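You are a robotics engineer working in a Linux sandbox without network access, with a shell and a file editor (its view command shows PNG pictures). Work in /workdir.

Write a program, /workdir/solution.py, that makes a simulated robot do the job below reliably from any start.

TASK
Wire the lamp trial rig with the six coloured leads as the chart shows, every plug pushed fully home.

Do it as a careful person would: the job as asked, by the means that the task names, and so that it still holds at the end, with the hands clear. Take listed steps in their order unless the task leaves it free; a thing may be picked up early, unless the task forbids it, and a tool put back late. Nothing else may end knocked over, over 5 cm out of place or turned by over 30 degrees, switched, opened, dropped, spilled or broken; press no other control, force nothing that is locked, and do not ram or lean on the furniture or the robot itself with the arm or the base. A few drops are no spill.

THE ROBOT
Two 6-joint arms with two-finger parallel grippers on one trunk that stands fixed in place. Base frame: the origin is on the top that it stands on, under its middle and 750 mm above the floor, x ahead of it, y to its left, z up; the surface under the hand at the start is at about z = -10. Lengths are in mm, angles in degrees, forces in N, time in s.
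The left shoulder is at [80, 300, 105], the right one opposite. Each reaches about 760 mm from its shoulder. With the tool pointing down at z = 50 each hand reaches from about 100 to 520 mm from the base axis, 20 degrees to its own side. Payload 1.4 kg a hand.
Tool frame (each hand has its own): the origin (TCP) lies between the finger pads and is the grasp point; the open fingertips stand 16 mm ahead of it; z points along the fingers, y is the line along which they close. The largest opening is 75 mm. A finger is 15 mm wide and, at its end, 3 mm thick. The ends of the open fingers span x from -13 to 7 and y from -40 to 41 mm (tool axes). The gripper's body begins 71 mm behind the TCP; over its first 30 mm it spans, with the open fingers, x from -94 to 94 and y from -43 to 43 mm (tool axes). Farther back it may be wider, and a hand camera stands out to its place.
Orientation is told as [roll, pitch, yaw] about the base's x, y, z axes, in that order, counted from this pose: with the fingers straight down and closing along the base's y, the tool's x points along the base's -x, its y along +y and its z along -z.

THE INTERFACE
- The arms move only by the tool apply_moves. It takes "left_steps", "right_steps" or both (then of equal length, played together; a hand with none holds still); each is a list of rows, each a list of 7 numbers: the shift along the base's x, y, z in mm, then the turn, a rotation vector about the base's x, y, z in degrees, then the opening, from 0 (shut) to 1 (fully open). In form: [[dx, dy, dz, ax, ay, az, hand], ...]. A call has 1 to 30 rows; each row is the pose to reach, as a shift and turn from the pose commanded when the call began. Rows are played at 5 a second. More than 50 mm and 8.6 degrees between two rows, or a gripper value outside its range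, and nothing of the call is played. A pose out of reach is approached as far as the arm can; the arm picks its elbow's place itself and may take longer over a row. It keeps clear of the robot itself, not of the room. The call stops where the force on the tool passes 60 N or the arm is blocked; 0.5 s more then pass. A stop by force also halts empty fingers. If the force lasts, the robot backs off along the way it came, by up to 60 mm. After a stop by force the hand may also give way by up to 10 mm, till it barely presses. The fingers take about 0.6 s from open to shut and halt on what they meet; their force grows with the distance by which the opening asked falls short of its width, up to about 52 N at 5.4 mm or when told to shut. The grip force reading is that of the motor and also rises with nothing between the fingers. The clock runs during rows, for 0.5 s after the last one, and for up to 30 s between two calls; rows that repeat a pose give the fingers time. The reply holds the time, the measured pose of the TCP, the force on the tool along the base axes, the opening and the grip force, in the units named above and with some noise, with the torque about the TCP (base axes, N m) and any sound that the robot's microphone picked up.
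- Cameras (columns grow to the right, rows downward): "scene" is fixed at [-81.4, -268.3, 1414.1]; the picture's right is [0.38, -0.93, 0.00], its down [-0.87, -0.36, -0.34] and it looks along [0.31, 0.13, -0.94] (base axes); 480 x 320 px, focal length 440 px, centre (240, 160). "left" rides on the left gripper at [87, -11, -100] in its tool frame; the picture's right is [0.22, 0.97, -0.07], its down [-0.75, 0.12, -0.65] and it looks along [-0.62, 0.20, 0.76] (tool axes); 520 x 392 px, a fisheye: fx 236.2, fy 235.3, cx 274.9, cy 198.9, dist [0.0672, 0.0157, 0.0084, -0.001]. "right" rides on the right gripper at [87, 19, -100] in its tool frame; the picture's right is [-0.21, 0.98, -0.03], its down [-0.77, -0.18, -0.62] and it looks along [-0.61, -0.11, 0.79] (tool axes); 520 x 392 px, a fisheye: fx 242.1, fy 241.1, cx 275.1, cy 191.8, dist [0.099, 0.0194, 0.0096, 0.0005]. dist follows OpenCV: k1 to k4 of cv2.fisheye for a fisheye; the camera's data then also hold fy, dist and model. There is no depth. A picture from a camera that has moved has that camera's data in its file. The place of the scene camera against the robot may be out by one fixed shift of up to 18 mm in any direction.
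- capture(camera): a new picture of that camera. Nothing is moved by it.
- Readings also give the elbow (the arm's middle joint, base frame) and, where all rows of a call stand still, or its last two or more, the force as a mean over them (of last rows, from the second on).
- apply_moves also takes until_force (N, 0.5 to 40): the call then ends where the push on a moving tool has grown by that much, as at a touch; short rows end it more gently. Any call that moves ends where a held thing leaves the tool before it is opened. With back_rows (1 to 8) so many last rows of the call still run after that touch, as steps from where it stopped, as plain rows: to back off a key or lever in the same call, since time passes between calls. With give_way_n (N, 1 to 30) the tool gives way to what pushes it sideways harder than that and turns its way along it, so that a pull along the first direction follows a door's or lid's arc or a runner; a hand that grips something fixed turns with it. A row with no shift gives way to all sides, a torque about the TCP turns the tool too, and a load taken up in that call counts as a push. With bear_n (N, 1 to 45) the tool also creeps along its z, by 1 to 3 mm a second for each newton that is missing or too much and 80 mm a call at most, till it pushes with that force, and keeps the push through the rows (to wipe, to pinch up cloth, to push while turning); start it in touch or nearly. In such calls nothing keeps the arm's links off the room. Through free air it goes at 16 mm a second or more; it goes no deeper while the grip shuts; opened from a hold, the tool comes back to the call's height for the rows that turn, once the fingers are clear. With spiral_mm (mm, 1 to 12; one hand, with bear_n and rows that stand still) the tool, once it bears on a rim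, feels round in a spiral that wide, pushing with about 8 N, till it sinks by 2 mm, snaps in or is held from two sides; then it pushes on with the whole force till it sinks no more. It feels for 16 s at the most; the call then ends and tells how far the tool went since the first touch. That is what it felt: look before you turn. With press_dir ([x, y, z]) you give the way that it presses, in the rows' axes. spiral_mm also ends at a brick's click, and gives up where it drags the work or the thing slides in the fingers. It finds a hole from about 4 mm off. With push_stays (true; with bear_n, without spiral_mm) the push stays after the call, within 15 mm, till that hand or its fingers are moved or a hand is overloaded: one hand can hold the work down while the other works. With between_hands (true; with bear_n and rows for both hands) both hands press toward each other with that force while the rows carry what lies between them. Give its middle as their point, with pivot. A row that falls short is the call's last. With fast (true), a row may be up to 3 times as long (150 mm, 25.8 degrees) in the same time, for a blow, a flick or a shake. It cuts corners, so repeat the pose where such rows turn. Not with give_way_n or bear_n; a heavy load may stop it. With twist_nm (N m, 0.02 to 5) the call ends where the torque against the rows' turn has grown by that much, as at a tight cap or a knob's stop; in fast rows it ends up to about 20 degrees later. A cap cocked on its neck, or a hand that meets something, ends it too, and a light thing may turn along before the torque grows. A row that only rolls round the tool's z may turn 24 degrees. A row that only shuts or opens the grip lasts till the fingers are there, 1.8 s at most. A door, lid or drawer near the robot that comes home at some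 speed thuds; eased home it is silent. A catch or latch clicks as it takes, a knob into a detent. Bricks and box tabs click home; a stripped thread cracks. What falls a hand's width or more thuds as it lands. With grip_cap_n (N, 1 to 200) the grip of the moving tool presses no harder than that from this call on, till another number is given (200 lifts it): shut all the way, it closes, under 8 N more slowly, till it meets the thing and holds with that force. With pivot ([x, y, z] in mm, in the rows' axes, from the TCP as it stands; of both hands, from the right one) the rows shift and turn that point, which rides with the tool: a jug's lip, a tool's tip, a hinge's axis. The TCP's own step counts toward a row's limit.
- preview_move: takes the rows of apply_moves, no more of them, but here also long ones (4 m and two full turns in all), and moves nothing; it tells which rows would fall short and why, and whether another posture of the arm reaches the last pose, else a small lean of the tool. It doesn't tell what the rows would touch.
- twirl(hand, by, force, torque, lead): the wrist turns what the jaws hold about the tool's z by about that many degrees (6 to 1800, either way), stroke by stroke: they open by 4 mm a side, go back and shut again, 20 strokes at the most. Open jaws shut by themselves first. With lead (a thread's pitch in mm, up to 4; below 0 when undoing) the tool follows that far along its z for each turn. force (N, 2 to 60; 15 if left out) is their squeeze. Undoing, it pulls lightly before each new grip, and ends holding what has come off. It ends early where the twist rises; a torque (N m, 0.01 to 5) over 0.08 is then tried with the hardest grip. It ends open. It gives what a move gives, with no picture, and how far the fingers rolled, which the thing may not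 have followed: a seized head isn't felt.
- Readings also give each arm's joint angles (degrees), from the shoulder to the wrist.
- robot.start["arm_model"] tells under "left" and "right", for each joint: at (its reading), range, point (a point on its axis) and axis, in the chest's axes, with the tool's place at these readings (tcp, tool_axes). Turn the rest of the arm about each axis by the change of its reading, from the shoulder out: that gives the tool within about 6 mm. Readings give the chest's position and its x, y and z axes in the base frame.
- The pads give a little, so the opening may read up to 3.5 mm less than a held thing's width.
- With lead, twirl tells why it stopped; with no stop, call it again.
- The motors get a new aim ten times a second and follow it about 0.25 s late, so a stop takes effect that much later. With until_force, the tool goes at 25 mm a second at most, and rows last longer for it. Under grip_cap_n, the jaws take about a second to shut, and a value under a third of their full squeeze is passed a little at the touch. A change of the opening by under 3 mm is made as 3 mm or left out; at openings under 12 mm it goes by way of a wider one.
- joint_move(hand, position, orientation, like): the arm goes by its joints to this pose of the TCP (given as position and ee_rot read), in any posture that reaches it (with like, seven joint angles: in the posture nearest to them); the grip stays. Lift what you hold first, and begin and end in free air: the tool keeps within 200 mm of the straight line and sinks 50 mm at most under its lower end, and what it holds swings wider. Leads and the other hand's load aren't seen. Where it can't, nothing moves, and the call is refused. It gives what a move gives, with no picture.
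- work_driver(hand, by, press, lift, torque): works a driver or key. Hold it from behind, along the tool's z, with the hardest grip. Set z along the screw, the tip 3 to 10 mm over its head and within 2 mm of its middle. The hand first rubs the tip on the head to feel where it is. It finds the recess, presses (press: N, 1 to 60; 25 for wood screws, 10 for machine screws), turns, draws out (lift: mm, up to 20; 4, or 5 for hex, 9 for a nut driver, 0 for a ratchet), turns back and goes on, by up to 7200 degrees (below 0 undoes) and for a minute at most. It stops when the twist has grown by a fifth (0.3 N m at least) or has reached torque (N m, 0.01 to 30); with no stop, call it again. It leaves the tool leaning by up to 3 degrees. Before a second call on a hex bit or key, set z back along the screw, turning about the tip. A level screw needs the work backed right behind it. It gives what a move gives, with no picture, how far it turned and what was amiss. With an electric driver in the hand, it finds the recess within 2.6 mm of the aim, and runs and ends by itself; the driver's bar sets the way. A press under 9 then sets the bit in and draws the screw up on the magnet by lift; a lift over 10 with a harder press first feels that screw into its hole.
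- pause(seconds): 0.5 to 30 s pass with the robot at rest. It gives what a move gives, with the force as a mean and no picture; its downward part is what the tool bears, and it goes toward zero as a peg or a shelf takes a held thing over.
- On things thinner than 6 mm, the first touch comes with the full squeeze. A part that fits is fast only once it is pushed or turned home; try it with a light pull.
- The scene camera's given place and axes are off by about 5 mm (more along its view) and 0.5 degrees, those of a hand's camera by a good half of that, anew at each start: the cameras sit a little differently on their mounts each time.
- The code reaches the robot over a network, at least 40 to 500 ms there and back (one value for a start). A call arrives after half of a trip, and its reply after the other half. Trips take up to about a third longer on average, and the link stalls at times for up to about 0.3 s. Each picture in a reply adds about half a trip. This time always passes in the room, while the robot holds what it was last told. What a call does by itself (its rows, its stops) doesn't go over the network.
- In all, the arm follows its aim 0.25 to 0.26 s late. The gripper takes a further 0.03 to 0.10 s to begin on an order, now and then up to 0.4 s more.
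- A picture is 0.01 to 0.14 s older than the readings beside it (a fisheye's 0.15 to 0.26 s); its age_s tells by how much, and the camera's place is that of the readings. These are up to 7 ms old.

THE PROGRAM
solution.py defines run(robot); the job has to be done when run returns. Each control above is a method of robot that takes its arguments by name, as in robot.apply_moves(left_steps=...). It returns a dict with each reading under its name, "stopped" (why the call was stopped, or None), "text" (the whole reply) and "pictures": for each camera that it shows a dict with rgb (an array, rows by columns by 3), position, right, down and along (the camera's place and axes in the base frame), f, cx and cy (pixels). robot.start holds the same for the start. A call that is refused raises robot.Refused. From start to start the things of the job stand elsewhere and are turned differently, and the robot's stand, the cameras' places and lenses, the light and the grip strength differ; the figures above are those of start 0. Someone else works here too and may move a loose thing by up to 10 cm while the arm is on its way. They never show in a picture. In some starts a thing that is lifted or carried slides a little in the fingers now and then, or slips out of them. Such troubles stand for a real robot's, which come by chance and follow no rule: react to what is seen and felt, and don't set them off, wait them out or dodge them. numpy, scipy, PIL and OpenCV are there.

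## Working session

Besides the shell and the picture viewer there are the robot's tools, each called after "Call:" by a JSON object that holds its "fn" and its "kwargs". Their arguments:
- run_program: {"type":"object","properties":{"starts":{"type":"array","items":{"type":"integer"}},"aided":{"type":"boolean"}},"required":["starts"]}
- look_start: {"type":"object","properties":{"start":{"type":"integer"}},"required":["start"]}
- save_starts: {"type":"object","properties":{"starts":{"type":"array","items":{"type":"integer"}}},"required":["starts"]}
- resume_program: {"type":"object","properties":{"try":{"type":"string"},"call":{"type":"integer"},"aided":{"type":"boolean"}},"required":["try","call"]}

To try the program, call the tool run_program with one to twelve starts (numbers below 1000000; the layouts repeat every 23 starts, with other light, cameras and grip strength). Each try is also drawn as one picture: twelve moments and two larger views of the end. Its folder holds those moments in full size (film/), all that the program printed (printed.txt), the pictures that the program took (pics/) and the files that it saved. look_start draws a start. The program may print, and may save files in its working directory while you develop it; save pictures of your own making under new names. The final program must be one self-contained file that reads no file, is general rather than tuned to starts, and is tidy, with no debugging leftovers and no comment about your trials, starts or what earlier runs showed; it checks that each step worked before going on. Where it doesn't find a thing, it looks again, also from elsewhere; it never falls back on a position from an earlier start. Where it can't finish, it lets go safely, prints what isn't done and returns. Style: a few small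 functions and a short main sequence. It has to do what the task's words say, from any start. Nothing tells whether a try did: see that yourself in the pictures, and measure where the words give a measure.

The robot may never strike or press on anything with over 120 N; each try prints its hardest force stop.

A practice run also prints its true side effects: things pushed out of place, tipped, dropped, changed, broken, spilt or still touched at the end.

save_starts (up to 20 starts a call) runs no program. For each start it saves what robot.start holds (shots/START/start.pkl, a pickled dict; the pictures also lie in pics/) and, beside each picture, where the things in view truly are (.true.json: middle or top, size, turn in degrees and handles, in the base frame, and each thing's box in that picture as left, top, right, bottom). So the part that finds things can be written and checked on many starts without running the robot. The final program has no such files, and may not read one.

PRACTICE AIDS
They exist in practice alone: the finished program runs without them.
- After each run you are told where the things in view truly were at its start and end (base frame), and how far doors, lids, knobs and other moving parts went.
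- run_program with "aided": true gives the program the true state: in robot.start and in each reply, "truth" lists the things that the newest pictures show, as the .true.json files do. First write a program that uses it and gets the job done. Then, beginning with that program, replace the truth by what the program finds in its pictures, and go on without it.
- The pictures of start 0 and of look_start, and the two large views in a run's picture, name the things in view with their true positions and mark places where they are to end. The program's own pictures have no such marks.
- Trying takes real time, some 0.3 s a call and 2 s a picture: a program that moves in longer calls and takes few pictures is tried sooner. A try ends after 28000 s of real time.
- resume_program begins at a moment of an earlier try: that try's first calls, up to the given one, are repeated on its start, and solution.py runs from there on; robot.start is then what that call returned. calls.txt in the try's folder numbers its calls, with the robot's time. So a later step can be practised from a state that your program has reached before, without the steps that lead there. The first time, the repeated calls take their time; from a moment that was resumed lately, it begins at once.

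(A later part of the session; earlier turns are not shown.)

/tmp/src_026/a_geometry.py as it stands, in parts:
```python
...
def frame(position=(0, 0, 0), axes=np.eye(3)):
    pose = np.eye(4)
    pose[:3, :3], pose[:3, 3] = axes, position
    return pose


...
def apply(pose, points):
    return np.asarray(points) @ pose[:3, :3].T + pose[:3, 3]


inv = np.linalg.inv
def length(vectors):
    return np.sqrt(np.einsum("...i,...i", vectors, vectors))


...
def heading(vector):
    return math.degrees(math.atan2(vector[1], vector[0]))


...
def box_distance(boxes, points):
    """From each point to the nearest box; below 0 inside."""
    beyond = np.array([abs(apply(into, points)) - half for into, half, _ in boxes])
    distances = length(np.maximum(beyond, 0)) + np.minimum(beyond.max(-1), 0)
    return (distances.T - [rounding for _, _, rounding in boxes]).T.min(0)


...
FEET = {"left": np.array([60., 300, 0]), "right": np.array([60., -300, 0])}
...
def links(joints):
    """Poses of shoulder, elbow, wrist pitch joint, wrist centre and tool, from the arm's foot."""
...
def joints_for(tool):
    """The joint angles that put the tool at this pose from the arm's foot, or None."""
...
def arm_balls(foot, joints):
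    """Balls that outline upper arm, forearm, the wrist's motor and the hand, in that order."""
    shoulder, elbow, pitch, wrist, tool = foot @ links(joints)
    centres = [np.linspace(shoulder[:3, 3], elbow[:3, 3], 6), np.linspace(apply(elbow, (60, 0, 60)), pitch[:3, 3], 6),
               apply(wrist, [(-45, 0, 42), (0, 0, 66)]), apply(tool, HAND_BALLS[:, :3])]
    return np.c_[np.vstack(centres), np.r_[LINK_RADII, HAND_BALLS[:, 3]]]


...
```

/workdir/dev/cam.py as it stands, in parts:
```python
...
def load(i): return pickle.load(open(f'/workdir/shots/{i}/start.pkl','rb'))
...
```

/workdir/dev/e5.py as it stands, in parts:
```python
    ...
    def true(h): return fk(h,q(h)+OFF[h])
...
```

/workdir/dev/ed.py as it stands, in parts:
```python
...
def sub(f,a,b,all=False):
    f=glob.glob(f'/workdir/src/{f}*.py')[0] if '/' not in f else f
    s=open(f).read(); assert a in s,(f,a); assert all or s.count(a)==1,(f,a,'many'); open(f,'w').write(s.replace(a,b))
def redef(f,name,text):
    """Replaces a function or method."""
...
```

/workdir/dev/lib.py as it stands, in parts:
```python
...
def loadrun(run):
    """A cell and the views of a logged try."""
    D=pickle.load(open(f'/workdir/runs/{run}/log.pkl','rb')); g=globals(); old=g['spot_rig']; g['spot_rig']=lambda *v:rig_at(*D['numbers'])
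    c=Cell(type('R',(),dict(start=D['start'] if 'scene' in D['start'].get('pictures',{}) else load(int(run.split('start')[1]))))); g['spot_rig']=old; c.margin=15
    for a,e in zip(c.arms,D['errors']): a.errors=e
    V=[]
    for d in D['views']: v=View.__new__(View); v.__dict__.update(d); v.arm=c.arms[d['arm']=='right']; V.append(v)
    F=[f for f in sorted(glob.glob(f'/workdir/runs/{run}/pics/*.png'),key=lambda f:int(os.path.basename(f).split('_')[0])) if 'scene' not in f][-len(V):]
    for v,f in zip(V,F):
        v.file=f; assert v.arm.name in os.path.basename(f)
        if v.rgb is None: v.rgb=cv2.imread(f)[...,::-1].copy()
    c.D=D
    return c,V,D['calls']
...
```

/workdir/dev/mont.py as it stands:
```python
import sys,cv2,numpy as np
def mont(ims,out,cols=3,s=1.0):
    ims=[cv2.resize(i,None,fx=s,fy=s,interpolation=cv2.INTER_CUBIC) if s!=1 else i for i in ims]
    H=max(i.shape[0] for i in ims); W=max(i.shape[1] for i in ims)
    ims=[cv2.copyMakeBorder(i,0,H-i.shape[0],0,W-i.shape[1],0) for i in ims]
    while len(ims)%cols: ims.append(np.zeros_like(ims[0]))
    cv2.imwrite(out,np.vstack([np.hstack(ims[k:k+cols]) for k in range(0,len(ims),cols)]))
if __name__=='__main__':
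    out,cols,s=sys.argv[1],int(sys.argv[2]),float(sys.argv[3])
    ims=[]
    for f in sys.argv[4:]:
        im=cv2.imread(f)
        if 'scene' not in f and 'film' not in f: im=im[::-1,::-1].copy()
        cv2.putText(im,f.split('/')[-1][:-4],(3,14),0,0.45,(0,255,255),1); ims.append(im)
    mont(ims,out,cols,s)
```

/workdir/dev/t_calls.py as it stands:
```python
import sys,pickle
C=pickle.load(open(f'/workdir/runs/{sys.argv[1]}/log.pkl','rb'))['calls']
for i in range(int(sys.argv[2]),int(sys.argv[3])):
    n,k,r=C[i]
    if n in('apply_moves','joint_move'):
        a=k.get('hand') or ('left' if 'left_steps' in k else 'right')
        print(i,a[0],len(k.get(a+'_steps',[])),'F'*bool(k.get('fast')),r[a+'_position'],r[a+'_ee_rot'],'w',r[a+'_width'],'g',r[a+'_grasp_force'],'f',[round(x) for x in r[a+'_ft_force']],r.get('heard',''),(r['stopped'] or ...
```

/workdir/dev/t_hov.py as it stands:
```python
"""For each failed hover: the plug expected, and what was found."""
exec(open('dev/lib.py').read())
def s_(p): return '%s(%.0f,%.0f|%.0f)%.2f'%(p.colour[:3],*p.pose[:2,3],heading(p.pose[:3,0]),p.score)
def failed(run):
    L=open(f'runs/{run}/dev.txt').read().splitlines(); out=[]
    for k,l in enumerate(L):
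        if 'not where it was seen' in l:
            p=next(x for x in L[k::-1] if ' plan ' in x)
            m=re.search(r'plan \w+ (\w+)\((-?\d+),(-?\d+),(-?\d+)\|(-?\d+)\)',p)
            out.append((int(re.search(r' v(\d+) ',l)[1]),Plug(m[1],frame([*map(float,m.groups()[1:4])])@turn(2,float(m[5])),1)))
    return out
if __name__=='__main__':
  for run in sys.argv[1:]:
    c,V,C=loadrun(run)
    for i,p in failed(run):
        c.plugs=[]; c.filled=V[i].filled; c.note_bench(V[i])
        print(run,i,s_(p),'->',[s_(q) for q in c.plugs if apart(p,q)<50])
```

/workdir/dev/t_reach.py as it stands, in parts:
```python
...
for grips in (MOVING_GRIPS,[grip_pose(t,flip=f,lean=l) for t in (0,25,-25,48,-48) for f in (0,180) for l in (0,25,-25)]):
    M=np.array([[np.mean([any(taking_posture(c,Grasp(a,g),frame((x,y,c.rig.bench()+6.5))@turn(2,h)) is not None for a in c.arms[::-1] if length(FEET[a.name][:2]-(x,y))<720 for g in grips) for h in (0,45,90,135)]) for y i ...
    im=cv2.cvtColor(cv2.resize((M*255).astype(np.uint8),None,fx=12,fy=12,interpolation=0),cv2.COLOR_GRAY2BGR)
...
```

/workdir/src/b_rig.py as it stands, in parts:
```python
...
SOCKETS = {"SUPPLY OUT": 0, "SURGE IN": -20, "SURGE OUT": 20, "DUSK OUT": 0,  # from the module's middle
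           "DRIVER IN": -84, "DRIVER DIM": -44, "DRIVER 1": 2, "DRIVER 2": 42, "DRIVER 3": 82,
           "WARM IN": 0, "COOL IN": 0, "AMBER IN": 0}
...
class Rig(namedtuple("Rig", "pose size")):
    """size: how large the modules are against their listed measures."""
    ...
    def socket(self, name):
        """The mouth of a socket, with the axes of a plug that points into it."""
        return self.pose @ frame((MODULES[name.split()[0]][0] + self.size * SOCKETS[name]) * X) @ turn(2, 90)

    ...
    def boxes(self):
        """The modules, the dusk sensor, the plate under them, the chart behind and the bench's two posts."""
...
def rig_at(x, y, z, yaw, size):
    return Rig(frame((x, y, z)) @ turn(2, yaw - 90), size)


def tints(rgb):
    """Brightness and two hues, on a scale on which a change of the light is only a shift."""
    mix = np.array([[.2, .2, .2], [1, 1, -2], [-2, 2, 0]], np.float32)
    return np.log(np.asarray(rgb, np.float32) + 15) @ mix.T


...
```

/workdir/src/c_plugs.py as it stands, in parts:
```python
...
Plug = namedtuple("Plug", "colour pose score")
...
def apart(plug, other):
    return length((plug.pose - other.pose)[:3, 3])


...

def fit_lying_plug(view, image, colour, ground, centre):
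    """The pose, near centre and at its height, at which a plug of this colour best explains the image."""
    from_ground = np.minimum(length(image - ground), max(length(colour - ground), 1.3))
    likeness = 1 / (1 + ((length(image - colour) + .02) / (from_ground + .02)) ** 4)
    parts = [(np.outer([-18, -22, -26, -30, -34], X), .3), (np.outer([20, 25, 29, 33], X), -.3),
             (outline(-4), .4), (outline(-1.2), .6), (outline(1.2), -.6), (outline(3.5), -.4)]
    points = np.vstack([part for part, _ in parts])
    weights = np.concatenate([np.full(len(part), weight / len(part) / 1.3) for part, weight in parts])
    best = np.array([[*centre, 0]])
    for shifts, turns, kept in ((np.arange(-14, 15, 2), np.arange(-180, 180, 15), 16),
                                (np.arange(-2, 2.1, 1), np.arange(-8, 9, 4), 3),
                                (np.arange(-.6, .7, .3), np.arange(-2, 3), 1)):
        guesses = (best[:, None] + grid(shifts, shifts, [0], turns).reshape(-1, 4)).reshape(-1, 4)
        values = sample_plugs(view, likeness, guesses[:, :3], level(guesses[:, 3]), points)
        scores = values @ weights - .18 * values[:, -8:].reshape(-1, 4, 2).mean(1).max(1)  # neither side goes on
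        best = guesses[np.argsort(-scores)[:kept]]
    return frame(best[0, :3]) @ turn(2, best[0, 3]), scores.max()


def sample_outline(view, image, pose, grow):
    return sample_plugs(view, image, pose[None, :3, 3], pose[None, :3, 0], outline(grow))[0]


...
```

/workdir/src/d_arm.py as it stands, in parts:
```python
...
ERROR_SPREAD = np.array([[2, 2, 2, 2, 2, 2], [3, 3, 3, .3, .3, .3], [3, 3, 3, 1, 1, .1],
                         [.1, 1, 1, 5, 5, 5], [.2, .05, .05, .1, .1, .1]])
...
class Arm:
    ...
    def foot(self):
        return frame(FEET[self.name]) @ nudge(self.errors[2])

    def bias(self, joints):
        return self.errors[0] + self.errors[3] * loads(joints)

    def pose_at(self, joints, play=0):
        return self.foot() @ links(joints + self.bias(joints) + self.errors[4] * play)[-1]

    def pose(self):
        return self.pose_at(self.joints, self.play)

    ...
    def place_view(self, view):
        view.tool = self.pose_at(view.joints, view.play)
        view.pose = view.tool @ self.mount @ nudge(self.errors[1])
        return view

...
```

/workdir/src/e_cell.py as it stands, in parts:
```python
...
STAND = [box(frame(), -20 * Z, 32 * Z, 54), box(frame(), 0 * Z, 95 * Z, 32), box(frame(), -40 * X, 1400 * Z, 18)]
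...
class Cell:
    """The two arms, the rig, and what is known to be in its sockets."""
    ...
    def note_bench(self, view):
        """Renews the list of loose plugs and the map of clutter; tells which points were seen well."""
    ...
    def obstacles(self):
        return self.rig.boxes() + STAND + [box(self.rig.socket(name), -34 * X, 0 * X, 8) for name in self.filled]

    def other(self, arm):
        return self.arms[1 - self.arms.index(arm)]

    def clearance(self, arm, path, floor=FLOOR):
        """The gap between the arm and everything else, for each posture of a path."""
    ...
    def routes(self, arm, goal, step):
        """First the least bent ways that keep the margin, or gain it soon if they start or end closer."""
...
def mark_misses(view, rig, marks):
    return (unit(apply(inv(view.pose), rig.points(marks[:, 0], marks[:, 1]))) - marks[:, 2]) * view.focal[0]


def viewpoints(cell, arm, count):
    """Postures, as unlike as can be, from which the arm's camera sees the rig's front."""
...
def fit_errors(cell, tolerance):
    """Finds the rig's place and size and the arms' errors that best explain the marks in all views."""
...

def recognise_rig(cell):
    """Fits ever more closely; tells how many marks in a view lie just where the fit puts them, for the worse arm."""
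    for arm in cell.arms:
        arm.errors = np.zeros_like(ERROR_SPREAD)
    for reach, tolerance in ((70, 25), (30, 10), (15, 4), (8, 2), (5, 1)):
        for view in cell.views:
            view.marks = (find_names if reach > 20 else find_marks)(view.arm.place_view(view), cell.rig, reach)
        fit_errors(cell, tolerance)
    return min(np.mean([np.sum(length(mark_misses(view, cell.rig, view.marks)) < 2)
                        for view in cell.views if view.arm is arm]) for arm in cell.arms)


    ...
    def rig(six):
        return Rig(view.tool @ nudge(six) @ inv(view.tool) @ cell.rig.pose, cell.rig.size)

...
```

```bash
cd /workdir && cat > dev/t_hov2.py <<'E'
"""Scores of a plug the right and the wrong way round, in hover views."""
__name__='x'; exec(open('dev/t_hov.py').read())
import inspect
src=open('src/c_plugs.py').read(); a=src.index('def fit_lying_plug'); b=src.index('def sample_outline')
exec(src[a:b].replace('def fit_lying_plug(view, image, colour, ground, centre)','def fit2(view, image, colour, ground, centre, h)').replace('[*centre, 0]','[*centre, h]').replace('np.arange(-180, 180, 15)','np.arange(-60,61,15)'))
def both(v,p):
    im=tints(v.rgb); col,sh=(np.median(sample_outline(v,im,p.pose,g),0) for g in(-4,2.5))
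    return [fit2(v,im,col,sh,p.pose[:3,3],heading(p.pose[:3,0])+h) for h in(0,180)]
M=[]
for run in sys.argv[1:]:
    c,V,C=loadrun(run)
    for i,p in failed(run):
        c.plugs=[]; c.filled=V[i].filled; c.note_bench(V[i])
        for q in c.plugs:
            if apart(p,q)<15 and q.colour==p.colour: print(run,i,s_(p),[s_(Plug(q.colour,*r)) for r in both(V[i],q)])
    for n,c0,c1,a,r in c.D['events']:
        if n=='hover':
            v=next(v for v in V if v.call==c1); r=both(v,Plug(*r)); M.append(r[0][1]-r[1][1])
print(len(M),np.sort(M)[:30])
E
python3 dev/t_hov2.py 032_start64 032_start65 033_start93 033_start116 031_start{59,60,62,77} 032_start{63,67}
```

```text
032_start64 80 bla(250,197|-77)1.00 ['bla(248,204|108)0.67', 'bla(249,198|-79)0.64']
032_start64 82 bla(250,194|-78)1.00 ['bla(248,203|107)0.69', 'bla(250,197|-79)0.66']
032_start64 84 bla(250,195|-78)1.00 ['bla(249,199|107)0.68', 'bla(249,197|-78)0.61']
032_start65 50 bla(93,164|98)1.00 ['bla(94,156|-77)0.72', 'bla(93,162|97)0.60']
032_start65 61 bla(91,163|97)1.00 ['bla(91,159|-76)0.70', 'bla(90,162|99)0.62']
032_start65 73 bla(91,162|97)1.00 ['bla(94,159|-77)0.72', 'bla(93,163|95)0.64']
032_start65 80 bla(89,163|98)1.00 ['bla(94,158|-77)0.71', 'bla(93,161|95)0.64']
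033_start93 47 yel(280,-493|-42)1.00 ['yel(291,-494|-160)0.64', 'yel(280,-495|-36)0.62']
033_start93 66 yel(280,-491|-46)1.00 ['yel(289,-497|-164)0.68', 'yel(278,-494|-30)0.61']
033_start93 89 yel(274,-492|-54)1.00 ['yel(282,-497|-167)0.69', 'yel(272,-494|-41)0.62']
033_start93 109 yel(282,-494|-76)1.00 ['yel(274,-496|-39)0.89', 'yel(257,-485|143)0.60']
031_start77 104 red(319,-667|-42)1.00 ['red(333,-670|-85)0.99', 'red(331,-665|102)0.66']
184 [-0.4  -0.19 -0.14 -0.07 -0.06 -0.06 -0.06 -0.06 -0.06 -0.05 -0.05 -0.05 -0.05 -0.05 -0.04 -0.04 -0.03 -0.03 -0.02 -0.02 -0.02 -0.01 -0.01 -0.01 -0.01 -0.01 -0.01 -0.01
 -0.    0.  ]
```

```bash
cd /workdir && cat dev/ed.py dev/build.sh; grep -n "force" runs/032_start112/dev.txt | cut -c1-260 | head; grep -c "blocked" runs/03[1-3]*/dev.txt; awk 'length>120{print FILENAME": "FNR": "length}' src/*.py; python3 -m pyflakes --version
```

```text
import re,glob
def sub(f,a,b,all=False):
    f=glob.glob(f'/workdir/src/{f}*.py')[0] if '/' not in f else f
    s=open(f).read(); assert a in s,(f,a); assert all or s.count(a)==1,(f,a,'many'); open(f,'w').write(s.replace(a,b))
def redef(f,name,text):
    """Replaces a function or method."""
    f=glob.glob(f'/workdir/src/{f}*.py')[0]; L=open(f).read().split('\n')
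    i=[k for k,l in enumerate(L) if re.match(r'\s*def %s\('%name,l)]; assert len(i)==1,(name,i); i=i[0]; ind=len(L[i])-len(L[i].lstrip()); j=i+1
    while j<len(L) and (not L[j].strip() or len(L[j])-len(L[j].lstrip())>ind): j+=1
    while not L[j-1].strip(): j-=1
    new=text.strip('\n').split('\n') if text.strip() else []
    if not new:
        while j<len(L)-1 and not L[j].strip(): j+=1
    open(f,'w').write('\n'.join(L[:i]+new+L[j:]))
#!/bin/sh
cd /workdir; cat src/*.py "$@" > solution.py; python3 -m py_compile solution.py; rm -rf __pycache__; wc -l solution.py; date
1:   5   22 v-1 EXTRA {'stopped in row 17 (left hand)': 'the force on the tool passed its limit at 70 N (the readings are from after the stop); the commanded pose is now the measured one'} stopped in row 17 (left hand): the force on the tool passed its limit a
2:   8   27 v-1 EXTRA {'stopped in row 5 (left hand)': 'the force on the tool passed its limit at 61 N (the readings are from after the stop); the commanded pose is now the measured one'} stopped in row 5 (left hand): the force on the tool passed its limit at 
runs/031_start59/dev.txt:14
runs/031_start60/dev.txt:6
runs/031_start62/dev.txt:0
runs/031_start77/dev.txt:1
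runs/032_start112/dev.txt:0
runs/032_start63/dev.txt:5
runs/032_start64/dev.txt:0
runs/032_start65/dev.txt:0
runs/032_start67/dev.txt:12
runs/033_start116/dev.txt:7
runs/033_start93/dev.txt:8
src/b_rig.py: 41: 126
src/b_rig.py: 64: 126
src/c_plugs.py: 19: 121
src/c_plugs.py: 83: 124
src/d_arm.py: 32: 121
src/f_plan.py: 33: 122
src/f_plan.py: 153: 122
src/g_task.py: 31: 126
python3.13: No module named pyflakes
```

```bash
cd /workdir && python3 dev/t_calls.py 032_start112 0 14 | cut -c1-250; grep "blocked" runs/03[1-3]*/dev.txt | awk -F'EXTRA' '{print $1}' | cut -c6-40 | awk '{printf "%s:%s ", $1,$2}' | sed 's#/dev.txt:##g' | cut -c1-1500
```

```text
1 r 14  [111.5, -588.5, 146.3] [-0.1, -5.1, -78.8] w 75.0 g 0.0 f [1, 1, -1]  
2 r 0  [111.7, -588.0, 146.6] [-0.1, -5.0, -79.5] w 75.0 g 0.0 f [1, 0, 0]  
4 l 18  [207.5, 120.1, 137.0] [0.9, -25.4, 48.9] w 25.7 g 0.1 f [2, 0, 2]  stopped in row 17 (left hand): the force on the tool passed its limit 
5 l 8  [216.7, 123.0, 137.7] [2.8, -8.3, 45.4] w 26.4 g 0.1 f [3, 10, 18]  
7 l 11  [214.6, 100.2, 133.7] [7.9, -14.6, 35.8] w 25.1 g 0.0 f [-1, -2, 4]  stopped in row 5 (left hand): the force on the tool passed its limit a
8 l 5  [223.1, 125.4, 136.3] [1.9, -9.5, 46.0] w 28.2 g 0.5 f [2, -2, 1]  
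10 l 8  [217.3, 86.2, 122.2] [14.2, -7.5, 10.3] w 30.4 g 20.8 f [-12, 34, 25]  
11 l 0  [215.2, 92.3, 128.0] [14.9, -7.1, 8.3] w 27.6 g 5.3 f [-6, 6, 10]  
031_start59:101 031_start59:102 031_start59:150 031_start59:151 031_start59:187 031_start59:188 031_start59:248 031_start59:249 031_start59:250 031_start59:251 031_start59:311 031_start59:339 031_start59:368 031_start59:469 031_start60:173 031_start60:230 031_start60:231 031_start60:322 031_start60:355 031_start60:356 031_start77:99 032_start63:217 032_start63:288 032_start63:384 032_start63:385 032_start63:576 032_start67:147 032_start67:182 032_start67:240 032_start67:264 032_start67:265 032_start67:297 032_start67:326 032_start67:428 032_start67:429 032_start67:524 032_start67:525 032_start67:692 033_start116:915 033_start116:978 033_start1161264:1535 033_start1161265:1537 033_start1161554:1942 033_start1161555:1944 033_start1161653:2050 033_start93:138 033_start93:139 033_start93:895 033_start93:896 033_start931157:1269 033_start931233:1353 033_start931234:1355 033_start932085:2386 
```

View /workdir/runs/032_start112/film.png

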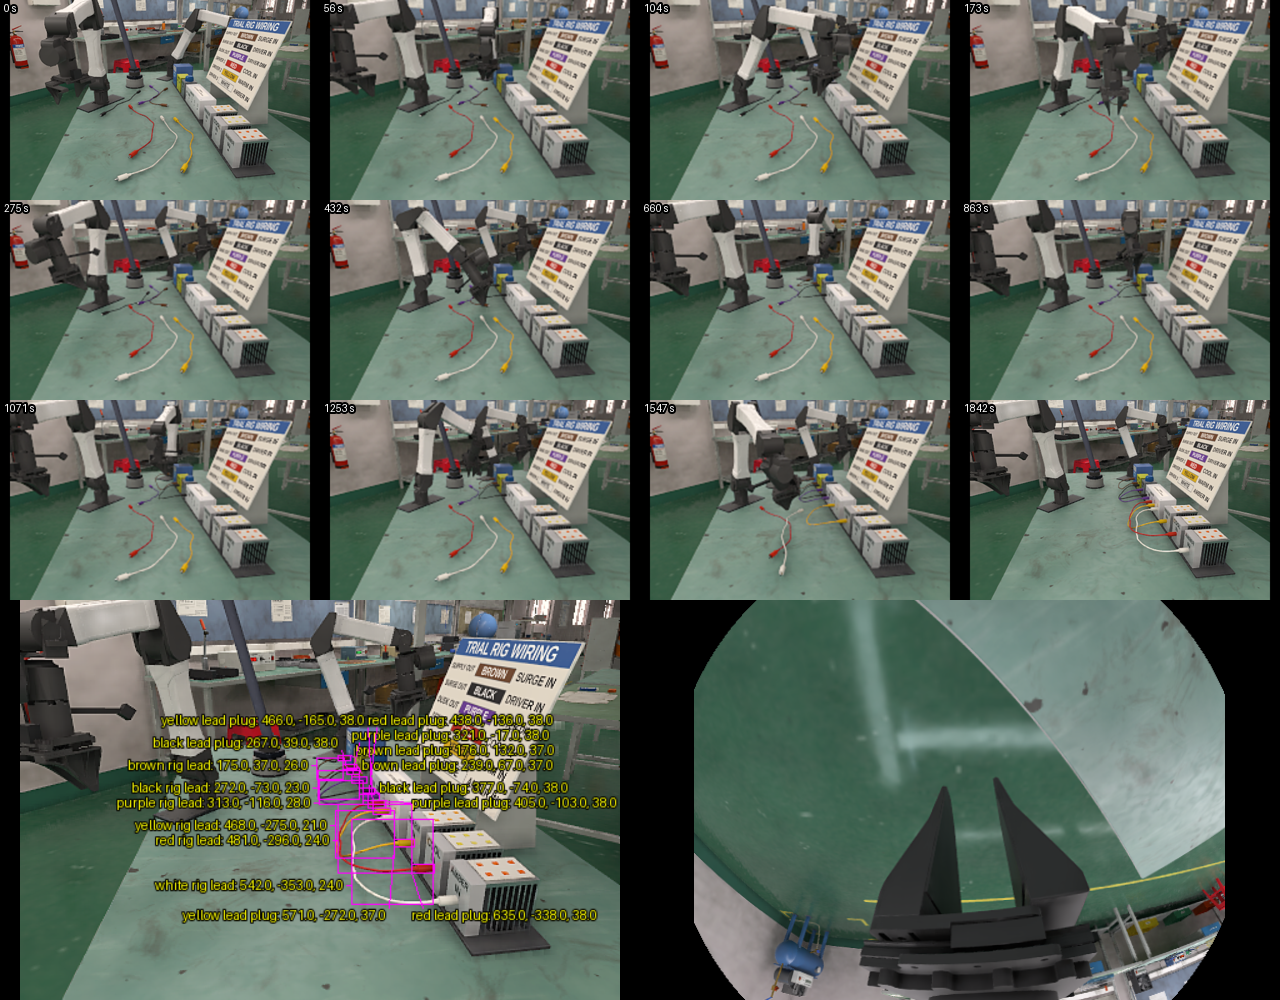

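```bash
cd /workdir && cat dev/t_gap.py; cat > dev/t.py <<'E'
exec(open('dev/lib.py').read())
c,V,C=loadrun('032_start112')
c0=Cell(type('R',(),dict(start=c.D['start'])))
print('first',c0.rig.pose[:3,3],heading(c0.rig.pose[:,1]),'final',c.D['numbers'])
print(c.arms[0].errors, c0.arms[0].parked)
a0,a=c0.arms[0],c.arms[0]
aim=a0.aim
for k in (4,):
    st=links(aim)[-1]
    for r in C[k][1]['left_steps']:
        T=frame(st[:3,3]+r[:3],Rotation.from_rotvec(r[3:6],degrees=True).as_matrix()@st[:3,:3]); j=joints_for(T)
        print((T[:3,3]+FEET['left']).round(),j.round(),c0.clearance(a0,[j]).round(),c.clearance(a,[j]).round(),a.pose_at(j)[:3,3].round())
E
python3 dev/t.py
```

```text
"""The smallest gaps of the first looks, by the finished calibration."""
exec(open('/workdir/dev/lib.py').read())
for run in sys.argv[1:]:
    c,V,C=loadrun(run); g=[]
    for v in V[:24]:
        b=arm_balls(v.arm.foot(),v.joints+v.arm.bias(v.joints))[3:]; g.append((box_distance(c.rig.boxes(),b[:,:3])-b[:,3]).min())
    print(run,np.sort(g)[:4].round())
first [428. -97.  35.] 48.00000000000001 final [np.float64(435.80253447665416), np.float64(-118.66371124433876), np.float64(42.34952960528379), 45.69256451837676, np.float64(1.0154763602090207)]
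[[ 1.27 -0.33  0.47  4.71  0.44 -3.21]
 [ 1.48  2.57  3.16 -0.22 -0.06 -0.21]
 [ 0.48  2.74  0.24  0.77 -0.54  0.  ]
 [ 0.   -0.37 -0.49 -0.43 -2.87 -0.04]
 [-0.01 -0.02 -0.    0.    0.06 -0.03]] [ 40. -25. 125.  65.   0.   0.]
[365. 294. 129.] [-0. 18. 83. 80. -1. -4.] [23.] [60.] [343. 300. 136.]
[338. 286. 146.] [-1. 12. 87. 82. -1. -8.] [19.] [50.] [316. 292. 152.]
[309. 277. 159.] [ -2.   6.  91.  84.  -1. -14.] [10.] [51.] [287. 282. 164.]
[281. 260. 166.] [ -5.   0.  95.  86.  -2. -21.] [15.] [57.] [260. 266. 171.]
[261. 242. 168.] [ -9.  -4.  99.  86.  -2. -30.] [18.] [48.] [240. 249. 172.]
[253. 222. 164.] [-13.  -6. 102.  84.  -2. -38.] [15.] [35.] [234. 230. 167.]
[244. 202. 159.] [-18.  -8. 104.  83.  -2. -47.] [18.] [27.] [226. 212. 161.]
[237. 180. 153.] [-23.  -8. 106.  82.  -2. -55.] [27.] [19.] [220. 192. 154.]
[232. 157. 142.] [-28.  -7. 107.  80.  -2. -64.] [16.] [7.] [217. 171. 142.]
[226. 133. 133.] [-34.  -6. 108.  78.  -2. -72.] [14.] [-2.] [212. 149. 133.]
[218. 108. 124.] [-39.  -4. 109.  75.  -2. -81.] [22.] [-10.] [207. 126. 122.]
[209.  82. 113.] [-45.  -2. 110.  73.  -2. -89.] [21.] [-2.] [199. 101. 111.]
[196.  55. 101.] [-51.   0. 110.  70.  -2. -98.] [33.] [7.] [190.  76.  98.]
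[181.  29.  89.] [ -57.    3.  110.   67.   -2. -106.] [34.] [14.] [177.  51.  84.]
[163.   4.  75.] [ -62.    6.  110.   64.   -2. -114.] [37.] [14.] [161.  28.  70.]
[163.   4.  75.] [ -62.    6.  110.   64.   -2. -114.] [37.] [14.] [161.  28.  70.]
[163.   4.  75.] [ -62.    6.  110.   64.   -2. -114.] [37.] [14.] [161.  28.  70.]
[163.   4.  75.] [ -62.    6.  110.   64.   -2. -114.] [37.] [14.] [161.  28.  70.]
```

```bash
cd /workdir && ls runs/*/log.pkl | tr '\n' ' ' | sed 's#runs/##g; s#/log.pkl##g' ; cat > dev/t_path.py <<'E'
"""Plans the first looks from the first guess; tells the smallest true gap on the way, for each arm."""
exec(open('/workdir/dev/lib.py').read())
import copy
def prepare(run):
    f=f'/workdir/dev/cache_{run}.pkl'
    if not os.path.exists(f):
        c,V,C=loadrun(run); c0=Cell(type('R',(),dict(start=c.D['start'])))
        pickle.dump((tuple(c0.rig),c.D['numbers'],c.D['errors'],c.D['start']),open(f,'wb'))
    return pickle.load(open(f,'rb'))
def make(rig,start):
    global spot_rig
    old=spot_rig; spot_rig=lambda *v:rig; c=Cell(type('R',(),dict(start=start))); spot_rig=old; return c
def sim(run,know):
    first,numbers,errors,start=prepare(run); true=rig_at(*numbers); out=[]
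    c=make(Rig(*first),start); t=make(true,start)
    for a,e in zip(t.arms,errors): a.errors=e
    def go(arm,goal):
        p=next(c.routes(arm,goal,35),None)
        if p is None: return np.nan
        arm.joints=goal; ta=t.arms[c.arms.index(arm)]
        b=np.vstack([arm_balls(ta.foot(),j+ta.bias(j))[3:] for j in p]); return (box_distance(t.obstacles(),b[:,:3])-b[:,3]).min()
    for k,arm in enumerate(sorted(c.arms,key=lambda a:apply(inv(c.rig.pose),FEET[a.name])[1]) if know else c.arms):
        g=[go(c.other(arm),c.other(arm).parked)]+[go(arm,j) for j in viewpoints(c,arm,12)]
        out.append('%s park %3.0f min %3.0f none %d'%(arm.name[0],g[0],np.nanmin(g[1:]),np.isnan(g).sum()))
        if know: c.rig=true; arm.errors=errors[c.arms.index(arm)]
    return '  '.join(out)
if __name__=='__main__':
    for run in sys.argv[2:]: print(run,int(run.split('start')[1])%23,sim(run,int(sys.argv[1])),flush=True)
E
R=$(ls -d runs/02[5-9]* runs/03* | sed 's#runs/##'); echo $R
```

```text
003_start0 004_start0 005_start0 005_start23 006_start0 007_start0 011_start0 012_start0 013_start0 014_start0 015_start1 015_start2 015_start3 015_start4 015_start5 015_start6 016_start3 016_start4 019_start3 019_start4 019_start7 023_start1 023_start15 023_start22 023_start6 024_start1 024_start12 024_start20 024_start22 025_start46 025_start47 025_start48 025_start51 025_start53 025_start66 026_start70 026_start89 027_start54 027_start55 027_start56 027_start57 031_start59 031_start60 031_start62 031_start77 032_start112 032_start63 032_start64 032_start65 032_start67 033_start116 033_start93 025_start46 025_start47 025_start48 025_start51 025_start53 025_start66 026_start70 026_start89 027_start54 027_start55 027_start56 027_start57 031_start59 031_start60 031_start62 031_start77 032_start112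 032_start63 032_start64 032_start65 032_start67 033_start116 033_start93
```

```bash
cd /workdir && echo "019_start3 019_start4 023_start15 023_start6 024_start12 024_start22 025_start46 025_start47 025_start48 025_start51 025_start53 026_start89 027_start55 027_start56 027_start57 031_start59 031_start60 031_start62 031_start77 032_start112 032_start63 032_start64 032_start65 032_start67 033_start116 033_start93" > dev/R.txt; time (cat dev/R.txt | xargs -n 13 -P 2 python3 dev/t_path.py 0 2>&1 | sort)
```

```text
019_start3 3 l park  60 min  32 none 0  r park  84 min  39 none 0
019_start4 4 l park  31 min  17 none 0  r park  86 min  57 none 0
023_start15 15 l park  62 min  14 none 0  r park  86 min  55 none 0
023_start6 6 l park 124 min  28 none 0  r park  35 min  36 none 0
024_start12 12 l park  78 min  22 none 0  r park  30 min  69 none 0
024_start22 22 l park  49 min   9 none 0  r park  73 min  42 none 0
025_start46 0 l park  79 min   8 none 0  r park  65 min  63 none 0
025_start47 1 l park  30 min  24 none 0  r park  48 min  16 none 0
025_start48 2 l park  33 min  48 none 0  r park  94 min  48 none 0
025_start51 5 l park  39 min  35 none 0  r park 101 min  41 none 0
025_start53 7 l park  25 min   4 none 0  r park  40 min  62 none 0
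026_start89 20 l park 126 min  17 none 1  r park  20 min  35 none 0
027_start55 9 l park  38 min  31 none 0  r park 100 min  39 none 0
027_start56 10 l park  44 min  50 none 0  r park 100 min  77 none 0
027_start57 11 l park  44 min  17 none 0  r park 103 min  29 none 0
031_start59 13 l park  34 min  53 none 0  r park 108 min  67 none 0
031_start60 14 l park  53 min  15 none 0  r park 105 min  67 none 0
031_start62 16 l park  57 min  30 none 0  r park  96 min  37 none 0
031_start77 8 l park  37 min  36 none 0  r park 101 min  63 none 0
032_start112 20 l park 126 min   6 none 0  r park  48 min  24 none 0
032_start63 17 l park  46 min  41 none 0  r park  68 min  61 none 0
032_start64 18 l park  76 min  12 none 0  r park  94 min  40 none 0
032_start65 19 l park  58 min  23 none 0  r park  96 min  51 none 0
032_start67 21 l park  39 min  21 none 0  r park  52 min  41 none 0
033_start116 1 l park  35 min  18 none 0  r park  73 min  20 none 1
033_start93 1 l park  33 min  15 none 0  r park  90 min  12 none 0
real	2m59.363s
user	5m14.846s
sys	0m29.867s
```

```bash
cd /workdir && python3 - <<'E'
exec(open('dev/ed.py').read())
redef('e','recognise_rig','''
def recognise_rig(cell, arm):
    """Fits ever more closely; tells how many marks in a view of this arm lie just where the fit puts them."""
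    arm.errors = np.zeros_like(ERROR_SPREAD)
    views = [view for view in cell.views if view.arm is arm]
    for reach, tolerance in ((70, 25), (30, 10), (15, 4), (8, 2), (5, 1)):
        for view in views:
            view.marks = (find_names if reach > 20 else find_marks)(arm.place_view(view), cell.rig, reach)
        fit_errors(cell, tolerance)
    return np.mean([np.sum(length(mark_misses(view, cell.rig, view.marks)) < 2) for view in views])
''')
sub('dev/t_path.py',"sorted(c.arms,key=lambda a:apply(inv(c.rig.pose),FEET[a.name])[1])","c.arms[::-1]")
E
cat > dev/t_one.py <<'E'
"""Calibrates with the right arm's views first."""
__name__='x'; exec(open('/workdir/dev/t_path.py').read())
for run in sys.argv[1:]:
    first,numbers,errors,start=prepare(run); c,V,C=loadrun(run); true=c.rig; c.rig=Rig(*first)
    V=[v for v in V if not v.why]; o=[]
    for a in c.arms: a.errors=0*a.errors
    def miss(): return max(length((c.rig.socket(n)-true.socket(n))[:3,3]) for n in SOCKETS)
    o.append('first %4.1f'%miss())
    for a in c.arms[::-1]:
        c.views+=[v for v in V if v.arm is a]; t=time.time(); s=recognise_rig(c,a); o.append('%s n%d score %4.1f miss %4.1f %2.0fs'%(a.name[0],len(c.views),s,miss(),time.time()-t))
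    print(run,*o,' err %.2f'%max(abs(a.errors-e).max() for a,e in zip(c.arms,errors)),flush=True)
E
time (cat dev/R.txt | xargs -n 13 -P 2 python3 dev/t_one.py 2>&1 | sort)
```

```text
                                                            ~~~~~~~~~~~~~^^^^^
                         ~~~~~~~~^^^
              ~~~~~~~~~~~~~^^^^^^^^^^^^^^^^^^^^^^^^^^^^^^^^^^^^^^^^^^^^^^
             ~~~~~~~~~~~~~~~~^^^^^^^^^^^^^^^^^
           ~~~~~~^^^^^^^^^^^^^^^^^^^^^^^^^^^^^^
           ~~~~~~~~~~~~~~~^^^^^^^^^^^^^^^^^^^^^^^^^^^^^^^^^^^^^^^
        fun_wrapped,
        workers=workers
    )
    ...<6 lines>...
    c.views+=[v for v in V if v.arm is a]; t=time.time(); s=recognise_rig(c,a); o.append('%s n%d score %4.1f miss %4.1f %2.0fs'%(a.name[0],len(c.views),s,miss(),time.time()-t))
    fit_errors(cell, tolerance)
    misses = np.vstack([mark_misses(view.arm.place_view(view), cell.rig, view.marks) for view in cell.views])
    residuals(least_squares(residuals, start, x_scale=spread, max_nfev=7).x)
    return _nx.concatenate(arrs, 0, dtype=dtype, casting=casting)
    return func(*args, **kwargs)
    return np.atleast_1d(self.fun(x))
    return self.f(x, *self.args, **self.kwargs)
    self._update_fun()
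    self.f = self.fun_wrapped(xp_copy(self.x))
    vector_fun = VectorFunction(
    ~~~~~~~~~~^^^^^^^^^^^^^^^^^
    ~~~~~~~~~~~~~~~~^^
  File "/workdir/dev/t_one.py", line 10, in <module>
  File "/workdir/src/e_cell.py", line 147, in residuals
  File "/workdir/src/e_cell.py", line 151, in fit_errors
  File "/workdir/src/e_cell.py", line 161, in recognise_rig
019_start3 first 51.1 r n12 score  8.1 miss 43.3  8s l n24 score  8.8 miss  0.1 12s  err 0.05
019_start4 first 36.3 r n12 score  7.8 miss 30.5  7s l n24 score 10.2 miss  0.1 10s  err 0.09
023_start15 first 19.5 r n12 score  6.9 miss  3.8  7s l n24 score  7.7 miss  0.3 11s  err 0.07
023_start6 first 45.5 r n24 score  8.6 miss  7.4 15s l n48 score  6.5 miss  0.0 21s  err 0.07
024_start12 first 37.9 r n12 score  8.2 miss  7.7  7s l n24 score  7.8 miss  0.2 10s  err 0.06
024_start22 first 17.2 r n12 score  7.2 miss  5.1  7s l n24 score  9.0 miss  0.1 11s  err 0.05
025_start46 first 26.6 r n12 score  9.7 miss 18.5  7s l n24 score  8.3 miss  0.0 10s  err 0.01
025_start47 first 31.2 r n12 score  6.2 miss 23.0  8s l n24 score  7.6 miss  0.1 11s  err 0.13
025_start48 first  8.5 r n12 score  7.4 miss  6.9  8s l n24 score  7.9 miss  0.2 11s  err 0.07
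025_start51 first 24.0 r n12 score  8.3 miss 21.7  7s l n24 score  9.1 miss  0.0 10s  err 0.09
025_start53 first 38.0 r n12 score  7.6 miss 13.8  7s l n24 score  7.8 miss  0.0 11s  err 0.01
027_start56 first  6.3 r n12 score  8.8 miss 13.9  8s l n24 score  7.4 miss  0.0 10s  err 0.04
027_start57 first 32.1 r n12 score  8.3 miss 22.5  7s l n24 score  8.8 miss  0.0 11s  err 0.02
031_start59 first 13.5 r n12 score  7.2 miss 13.9  7s l n24 score  8.4 miss  0.0 10s  err 0.01
031_start60 first 20.7 r n12 score  8.7 miss  5.3  7s l n24 score  7.6 miss  0.0 10s  err 0.02
031_start62 first 44.0 r n12 score  6.2 miss 10.5  8s l n24 score  8.0 miss  0.0 11s  err 0.01
031_start77 first 16.7 r n12 score  7.5 miss  4.1  7s l n24 score  8.7 miss  0.0 10s  err 0.04
032_start112 first 33.6 r n12 score  8.8 miss  8.2  7s l n22 score  6.9 miss  0.0 10s  err 0.02
032_start63 first 31.9 r n12 score  6.9 miss  4.1  8s l n24 score  8.0 miss  0.0 11s  err 0.03
032_start64 first 13.8 r n12 score  8.2 miss 30.0  8s l n24 score  9.4 miss  0.0 11s  err 0.02
032_start65 first 15.4 r n12 score  7.8 miss  6.7  7s l n24 score  6.9 miss  0.0 11s  err 0.02
032_start67 first  8.7 r n12 score  8.2 miss  6.6  7s l n24 score  7.8 miss  0.0 11s  err 0.02
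033_start116 first 48.2 r n12 score  8.2 miss 27.3  7s l n24 score  6.2 miss  0.0 11s  err 0.02
033_start93 first 33.5 r n12 score  7.2 miss 26.6  7s l n24 score  7.9 miss  0.0 10s  err 0.01
Traceback (most recent call last):
ValueError: need at least one array to concatenate
real	4m6.687s
user	7m43.475s
sys	0m4.725s
```

```bash
cd /workdir && time (cat dev/R.txt | xargs -n 13 -P 2 python3 dev/t_path.py 1 2>&1 | sort)
```

```text
019_start3 3 r park  38 min  44 none 0  l park 119 min  58 none 0
019_start4 4 r park  45 min  19 none 0  l park  97 min  39 none 0
023_start15 15 r park  28 min  43 none 0  l park 118 min  53 none 0
023_start6 6 r park  85 min  26 none 0  l park 121 min  28 none 0
024_start12 12 r park  58 min  46 none 0  l park 120 min  57 none 0
024_start22 22 r park  30 min  29 none 0  l park  80 min  26 none 0
025_start46 0 r park  16 min  48 none 0  l park 118 min  45 none 0
025_start47 1 r park  85 min  19 none 0  l park  67 min  41 none 0
025_start48 2 r park  95 min  24 none 0  l park  72 min  36 none 0
025_start51 5 r park  59 min  27 none 0  l park  89 min  31 none 0
025_start53 7 r park  19 min  15 none 0  l park 113 min  63 none 0
026_start89 20 r park  72 min  55 none 0  l park  95 min  23 none 0
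027_start55 9 r park  82 min  30 none 0  l park  82 min  31 none 0
027_start56 10 r park  84 min  33 none 0  l park 119 min  38 none 0
027_start57 11 r park  52 min  30 none 0  l park  79 min  27 none 0
031_start59 13 r park  95 min  28 none 0  l park  87 min  39 none 0
031_start60 14 r park  37 min  35 none 0  l park  83 min  45 none 0
031_start62 16 r park  20 min  22 none 0  l park 120 min  35 none 0
031_start77 8 r park  81 min  27 none 0  l park  85 min  41 none 0
032_start112 20 r park  71 min  37 none 0  l park  99 min  25 none 0
032_start63 17 r park  55 min  33 none 0  l park  92 min  59 none 0
032_start64 18 r park  12 min  43 none 0  l park  92 min  18 none 0
032_start65 19 r park  72 min  39 none 0  l park  91 min  37 none 0
032_start67 21 r park 106 min  25 none 0  l park  77 min  50 none 0
033_start116 1 r park  84 min  17 none 0  l park  72 min  17 none 0
033_start93 1 r park  87 min  19 none 0  l park  64 min  37 none 0
real	0m16.975s
user	0m32.339s
sys	0m0.365s
```

```bash
cd /workdir && python3 - <<'E'
exec(open('dev/ed.py').read())
redef('e','recognise_rig','''
def recognise_rig(cell):
    """Fits ever more closely; tells how many marks in a view lie just where the fit puts them, for the worse arm."""
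    for arm in cell.arms:
        arm.errors = np.zeros_like(ERROR_SPREAD)
    for reach, tolerance in ((70, 25), (30, 10), (15, 4), (8, 2), (5, 1)):
        for view in cell.views:
            view.marks = (find_names if reach > 20 else find_marks)(view.arm.place_view(view), cell.rig, reach)
        fit_errors(cell, tolerance)
    return min(np.mean([np.sum(length(mark_misses(view, cell.rig, view.marks)) < 2)
                        for view in cell.views if view.arm is arm]) for arm in cell.arms)
''')
E
cat > dev/t_path2.py <<'E'
__name__='x'; exec(open('/workdir/dev/t_path.py').read())
def sim(run,mode,seed):
    first,numbers,errors,start=prepare(run); true=rig_at(*numbers)
    c=make(Rig(*first),start); t=make(true,start); c.random=np.random.default_rng(seed)
    for a,e in zip(t.arms,errors): a.errors=e
    if 'g' in mode:
        B=[(a,b,r+10) for a,b,r in c.rig.boxes()]+STAND; c.obstacles=lambda:B
    def go(arm,goal):
        p=next(c.routes(arm,goal,35),None)
        if p is None: return np.nan
        arm.joints=goal; ta=t.arms[c.arms.index(arm)]
        b=np.vstack([arm_balls(ta.foot(),j+ta.bias(j))[3:] for j in p]); return (box_distance(t.obstacles(),b[:,:3])-b[:,3]).min()
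    g=[]; pk=[]
    if 'p' in mode: pk+=[go(c.arms[0],c.arms[0].parked)]
    for arm in c.arms[::-1] if 'r' in mode else c.arms:
        pk+=[go(c.other(arm),c.other(arm).parked)]; g+=[go(arm,j) for j in viewpoints(c,arm,12)]
    return np.nanmin(pk),np.nanmin(g),np.isnan(pk).sum(),np.isnan(g).sum()+24-len(g)
for mode in sys.argv[1:]:
    R=np.array([sim(run,mode,s) for run in open('dev/R.txt').read().split() for s in range(3)])
    print(mode,'park',np.sort(R[:,0])[:8].round(),'views',np.sort(R[:,1])[:12].round(),'none',R[:,2:].sum(0),flush=True)
E
time (echo "x p r pg" | xargs -n 2 -P 2 python3 dev/t_path2.py 2>&1)
```

```text
r park [12. 12. 13. 16. 16. 16. 19. 19.] views [ 6.  9.  9. 11. 15. 15. 17. 17. 17. 18. 18. 19.] none [0. 1.]
x park [ 6. 10. 13. 16. 20. 25. 25. 25.] views [ 0.  1.  4.  5.  6.  6.  7.  8.  9. 10. 10. 11.] none [0. 5.]
pg park [12. 12. 13. 16. 16. 16. 19. 19.] views [13. 17. 17. 19. 20. 21. 21. 21. 21. 21. 22. 22.] none [0. 0.]
p park [ 5. 12. 12. 13. 16. 16. 16. 19.] views [ 7.  7. 12. 14. 14. 15. 17. 18. 19. 19. 20. 20.] none [0. 1.]
real	3m42.621s
user	6m56.034s
sys	0m1.001s
```

```bash
cd /workdir && python3 - <<'E'
exec(open('dev/ed.py').read())
sub('dev/t_path2.py',"    def go(","    if 'm' in mode: c.margin=45\n    if 'v' in mode: f=c.fits; c.fits=lambda a,p,gap:f(a,p,42)\n    def go(")
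E
time (echo "pm pmv" | xargs -n 1 -P 2 python3 dev/t_path2.py 2>&1)
```

```text
pmv park [12. 12. 13. 16. 16. 16. 19. 19.] views [12. 13. 16. 20. 21. 21. 21. 22. 22. 23. 24. 24.] none [0. 0.]
pm park [12. 12. 13. 16. 16. 16. 19. 19.] views [ 7.  8. 14. 17. 19. 20. 20. 20. 20. 20. 21. 22.] none [0. 1.]
real	2m48.480s
user	5m20.040s
sys	0m0.778s
```

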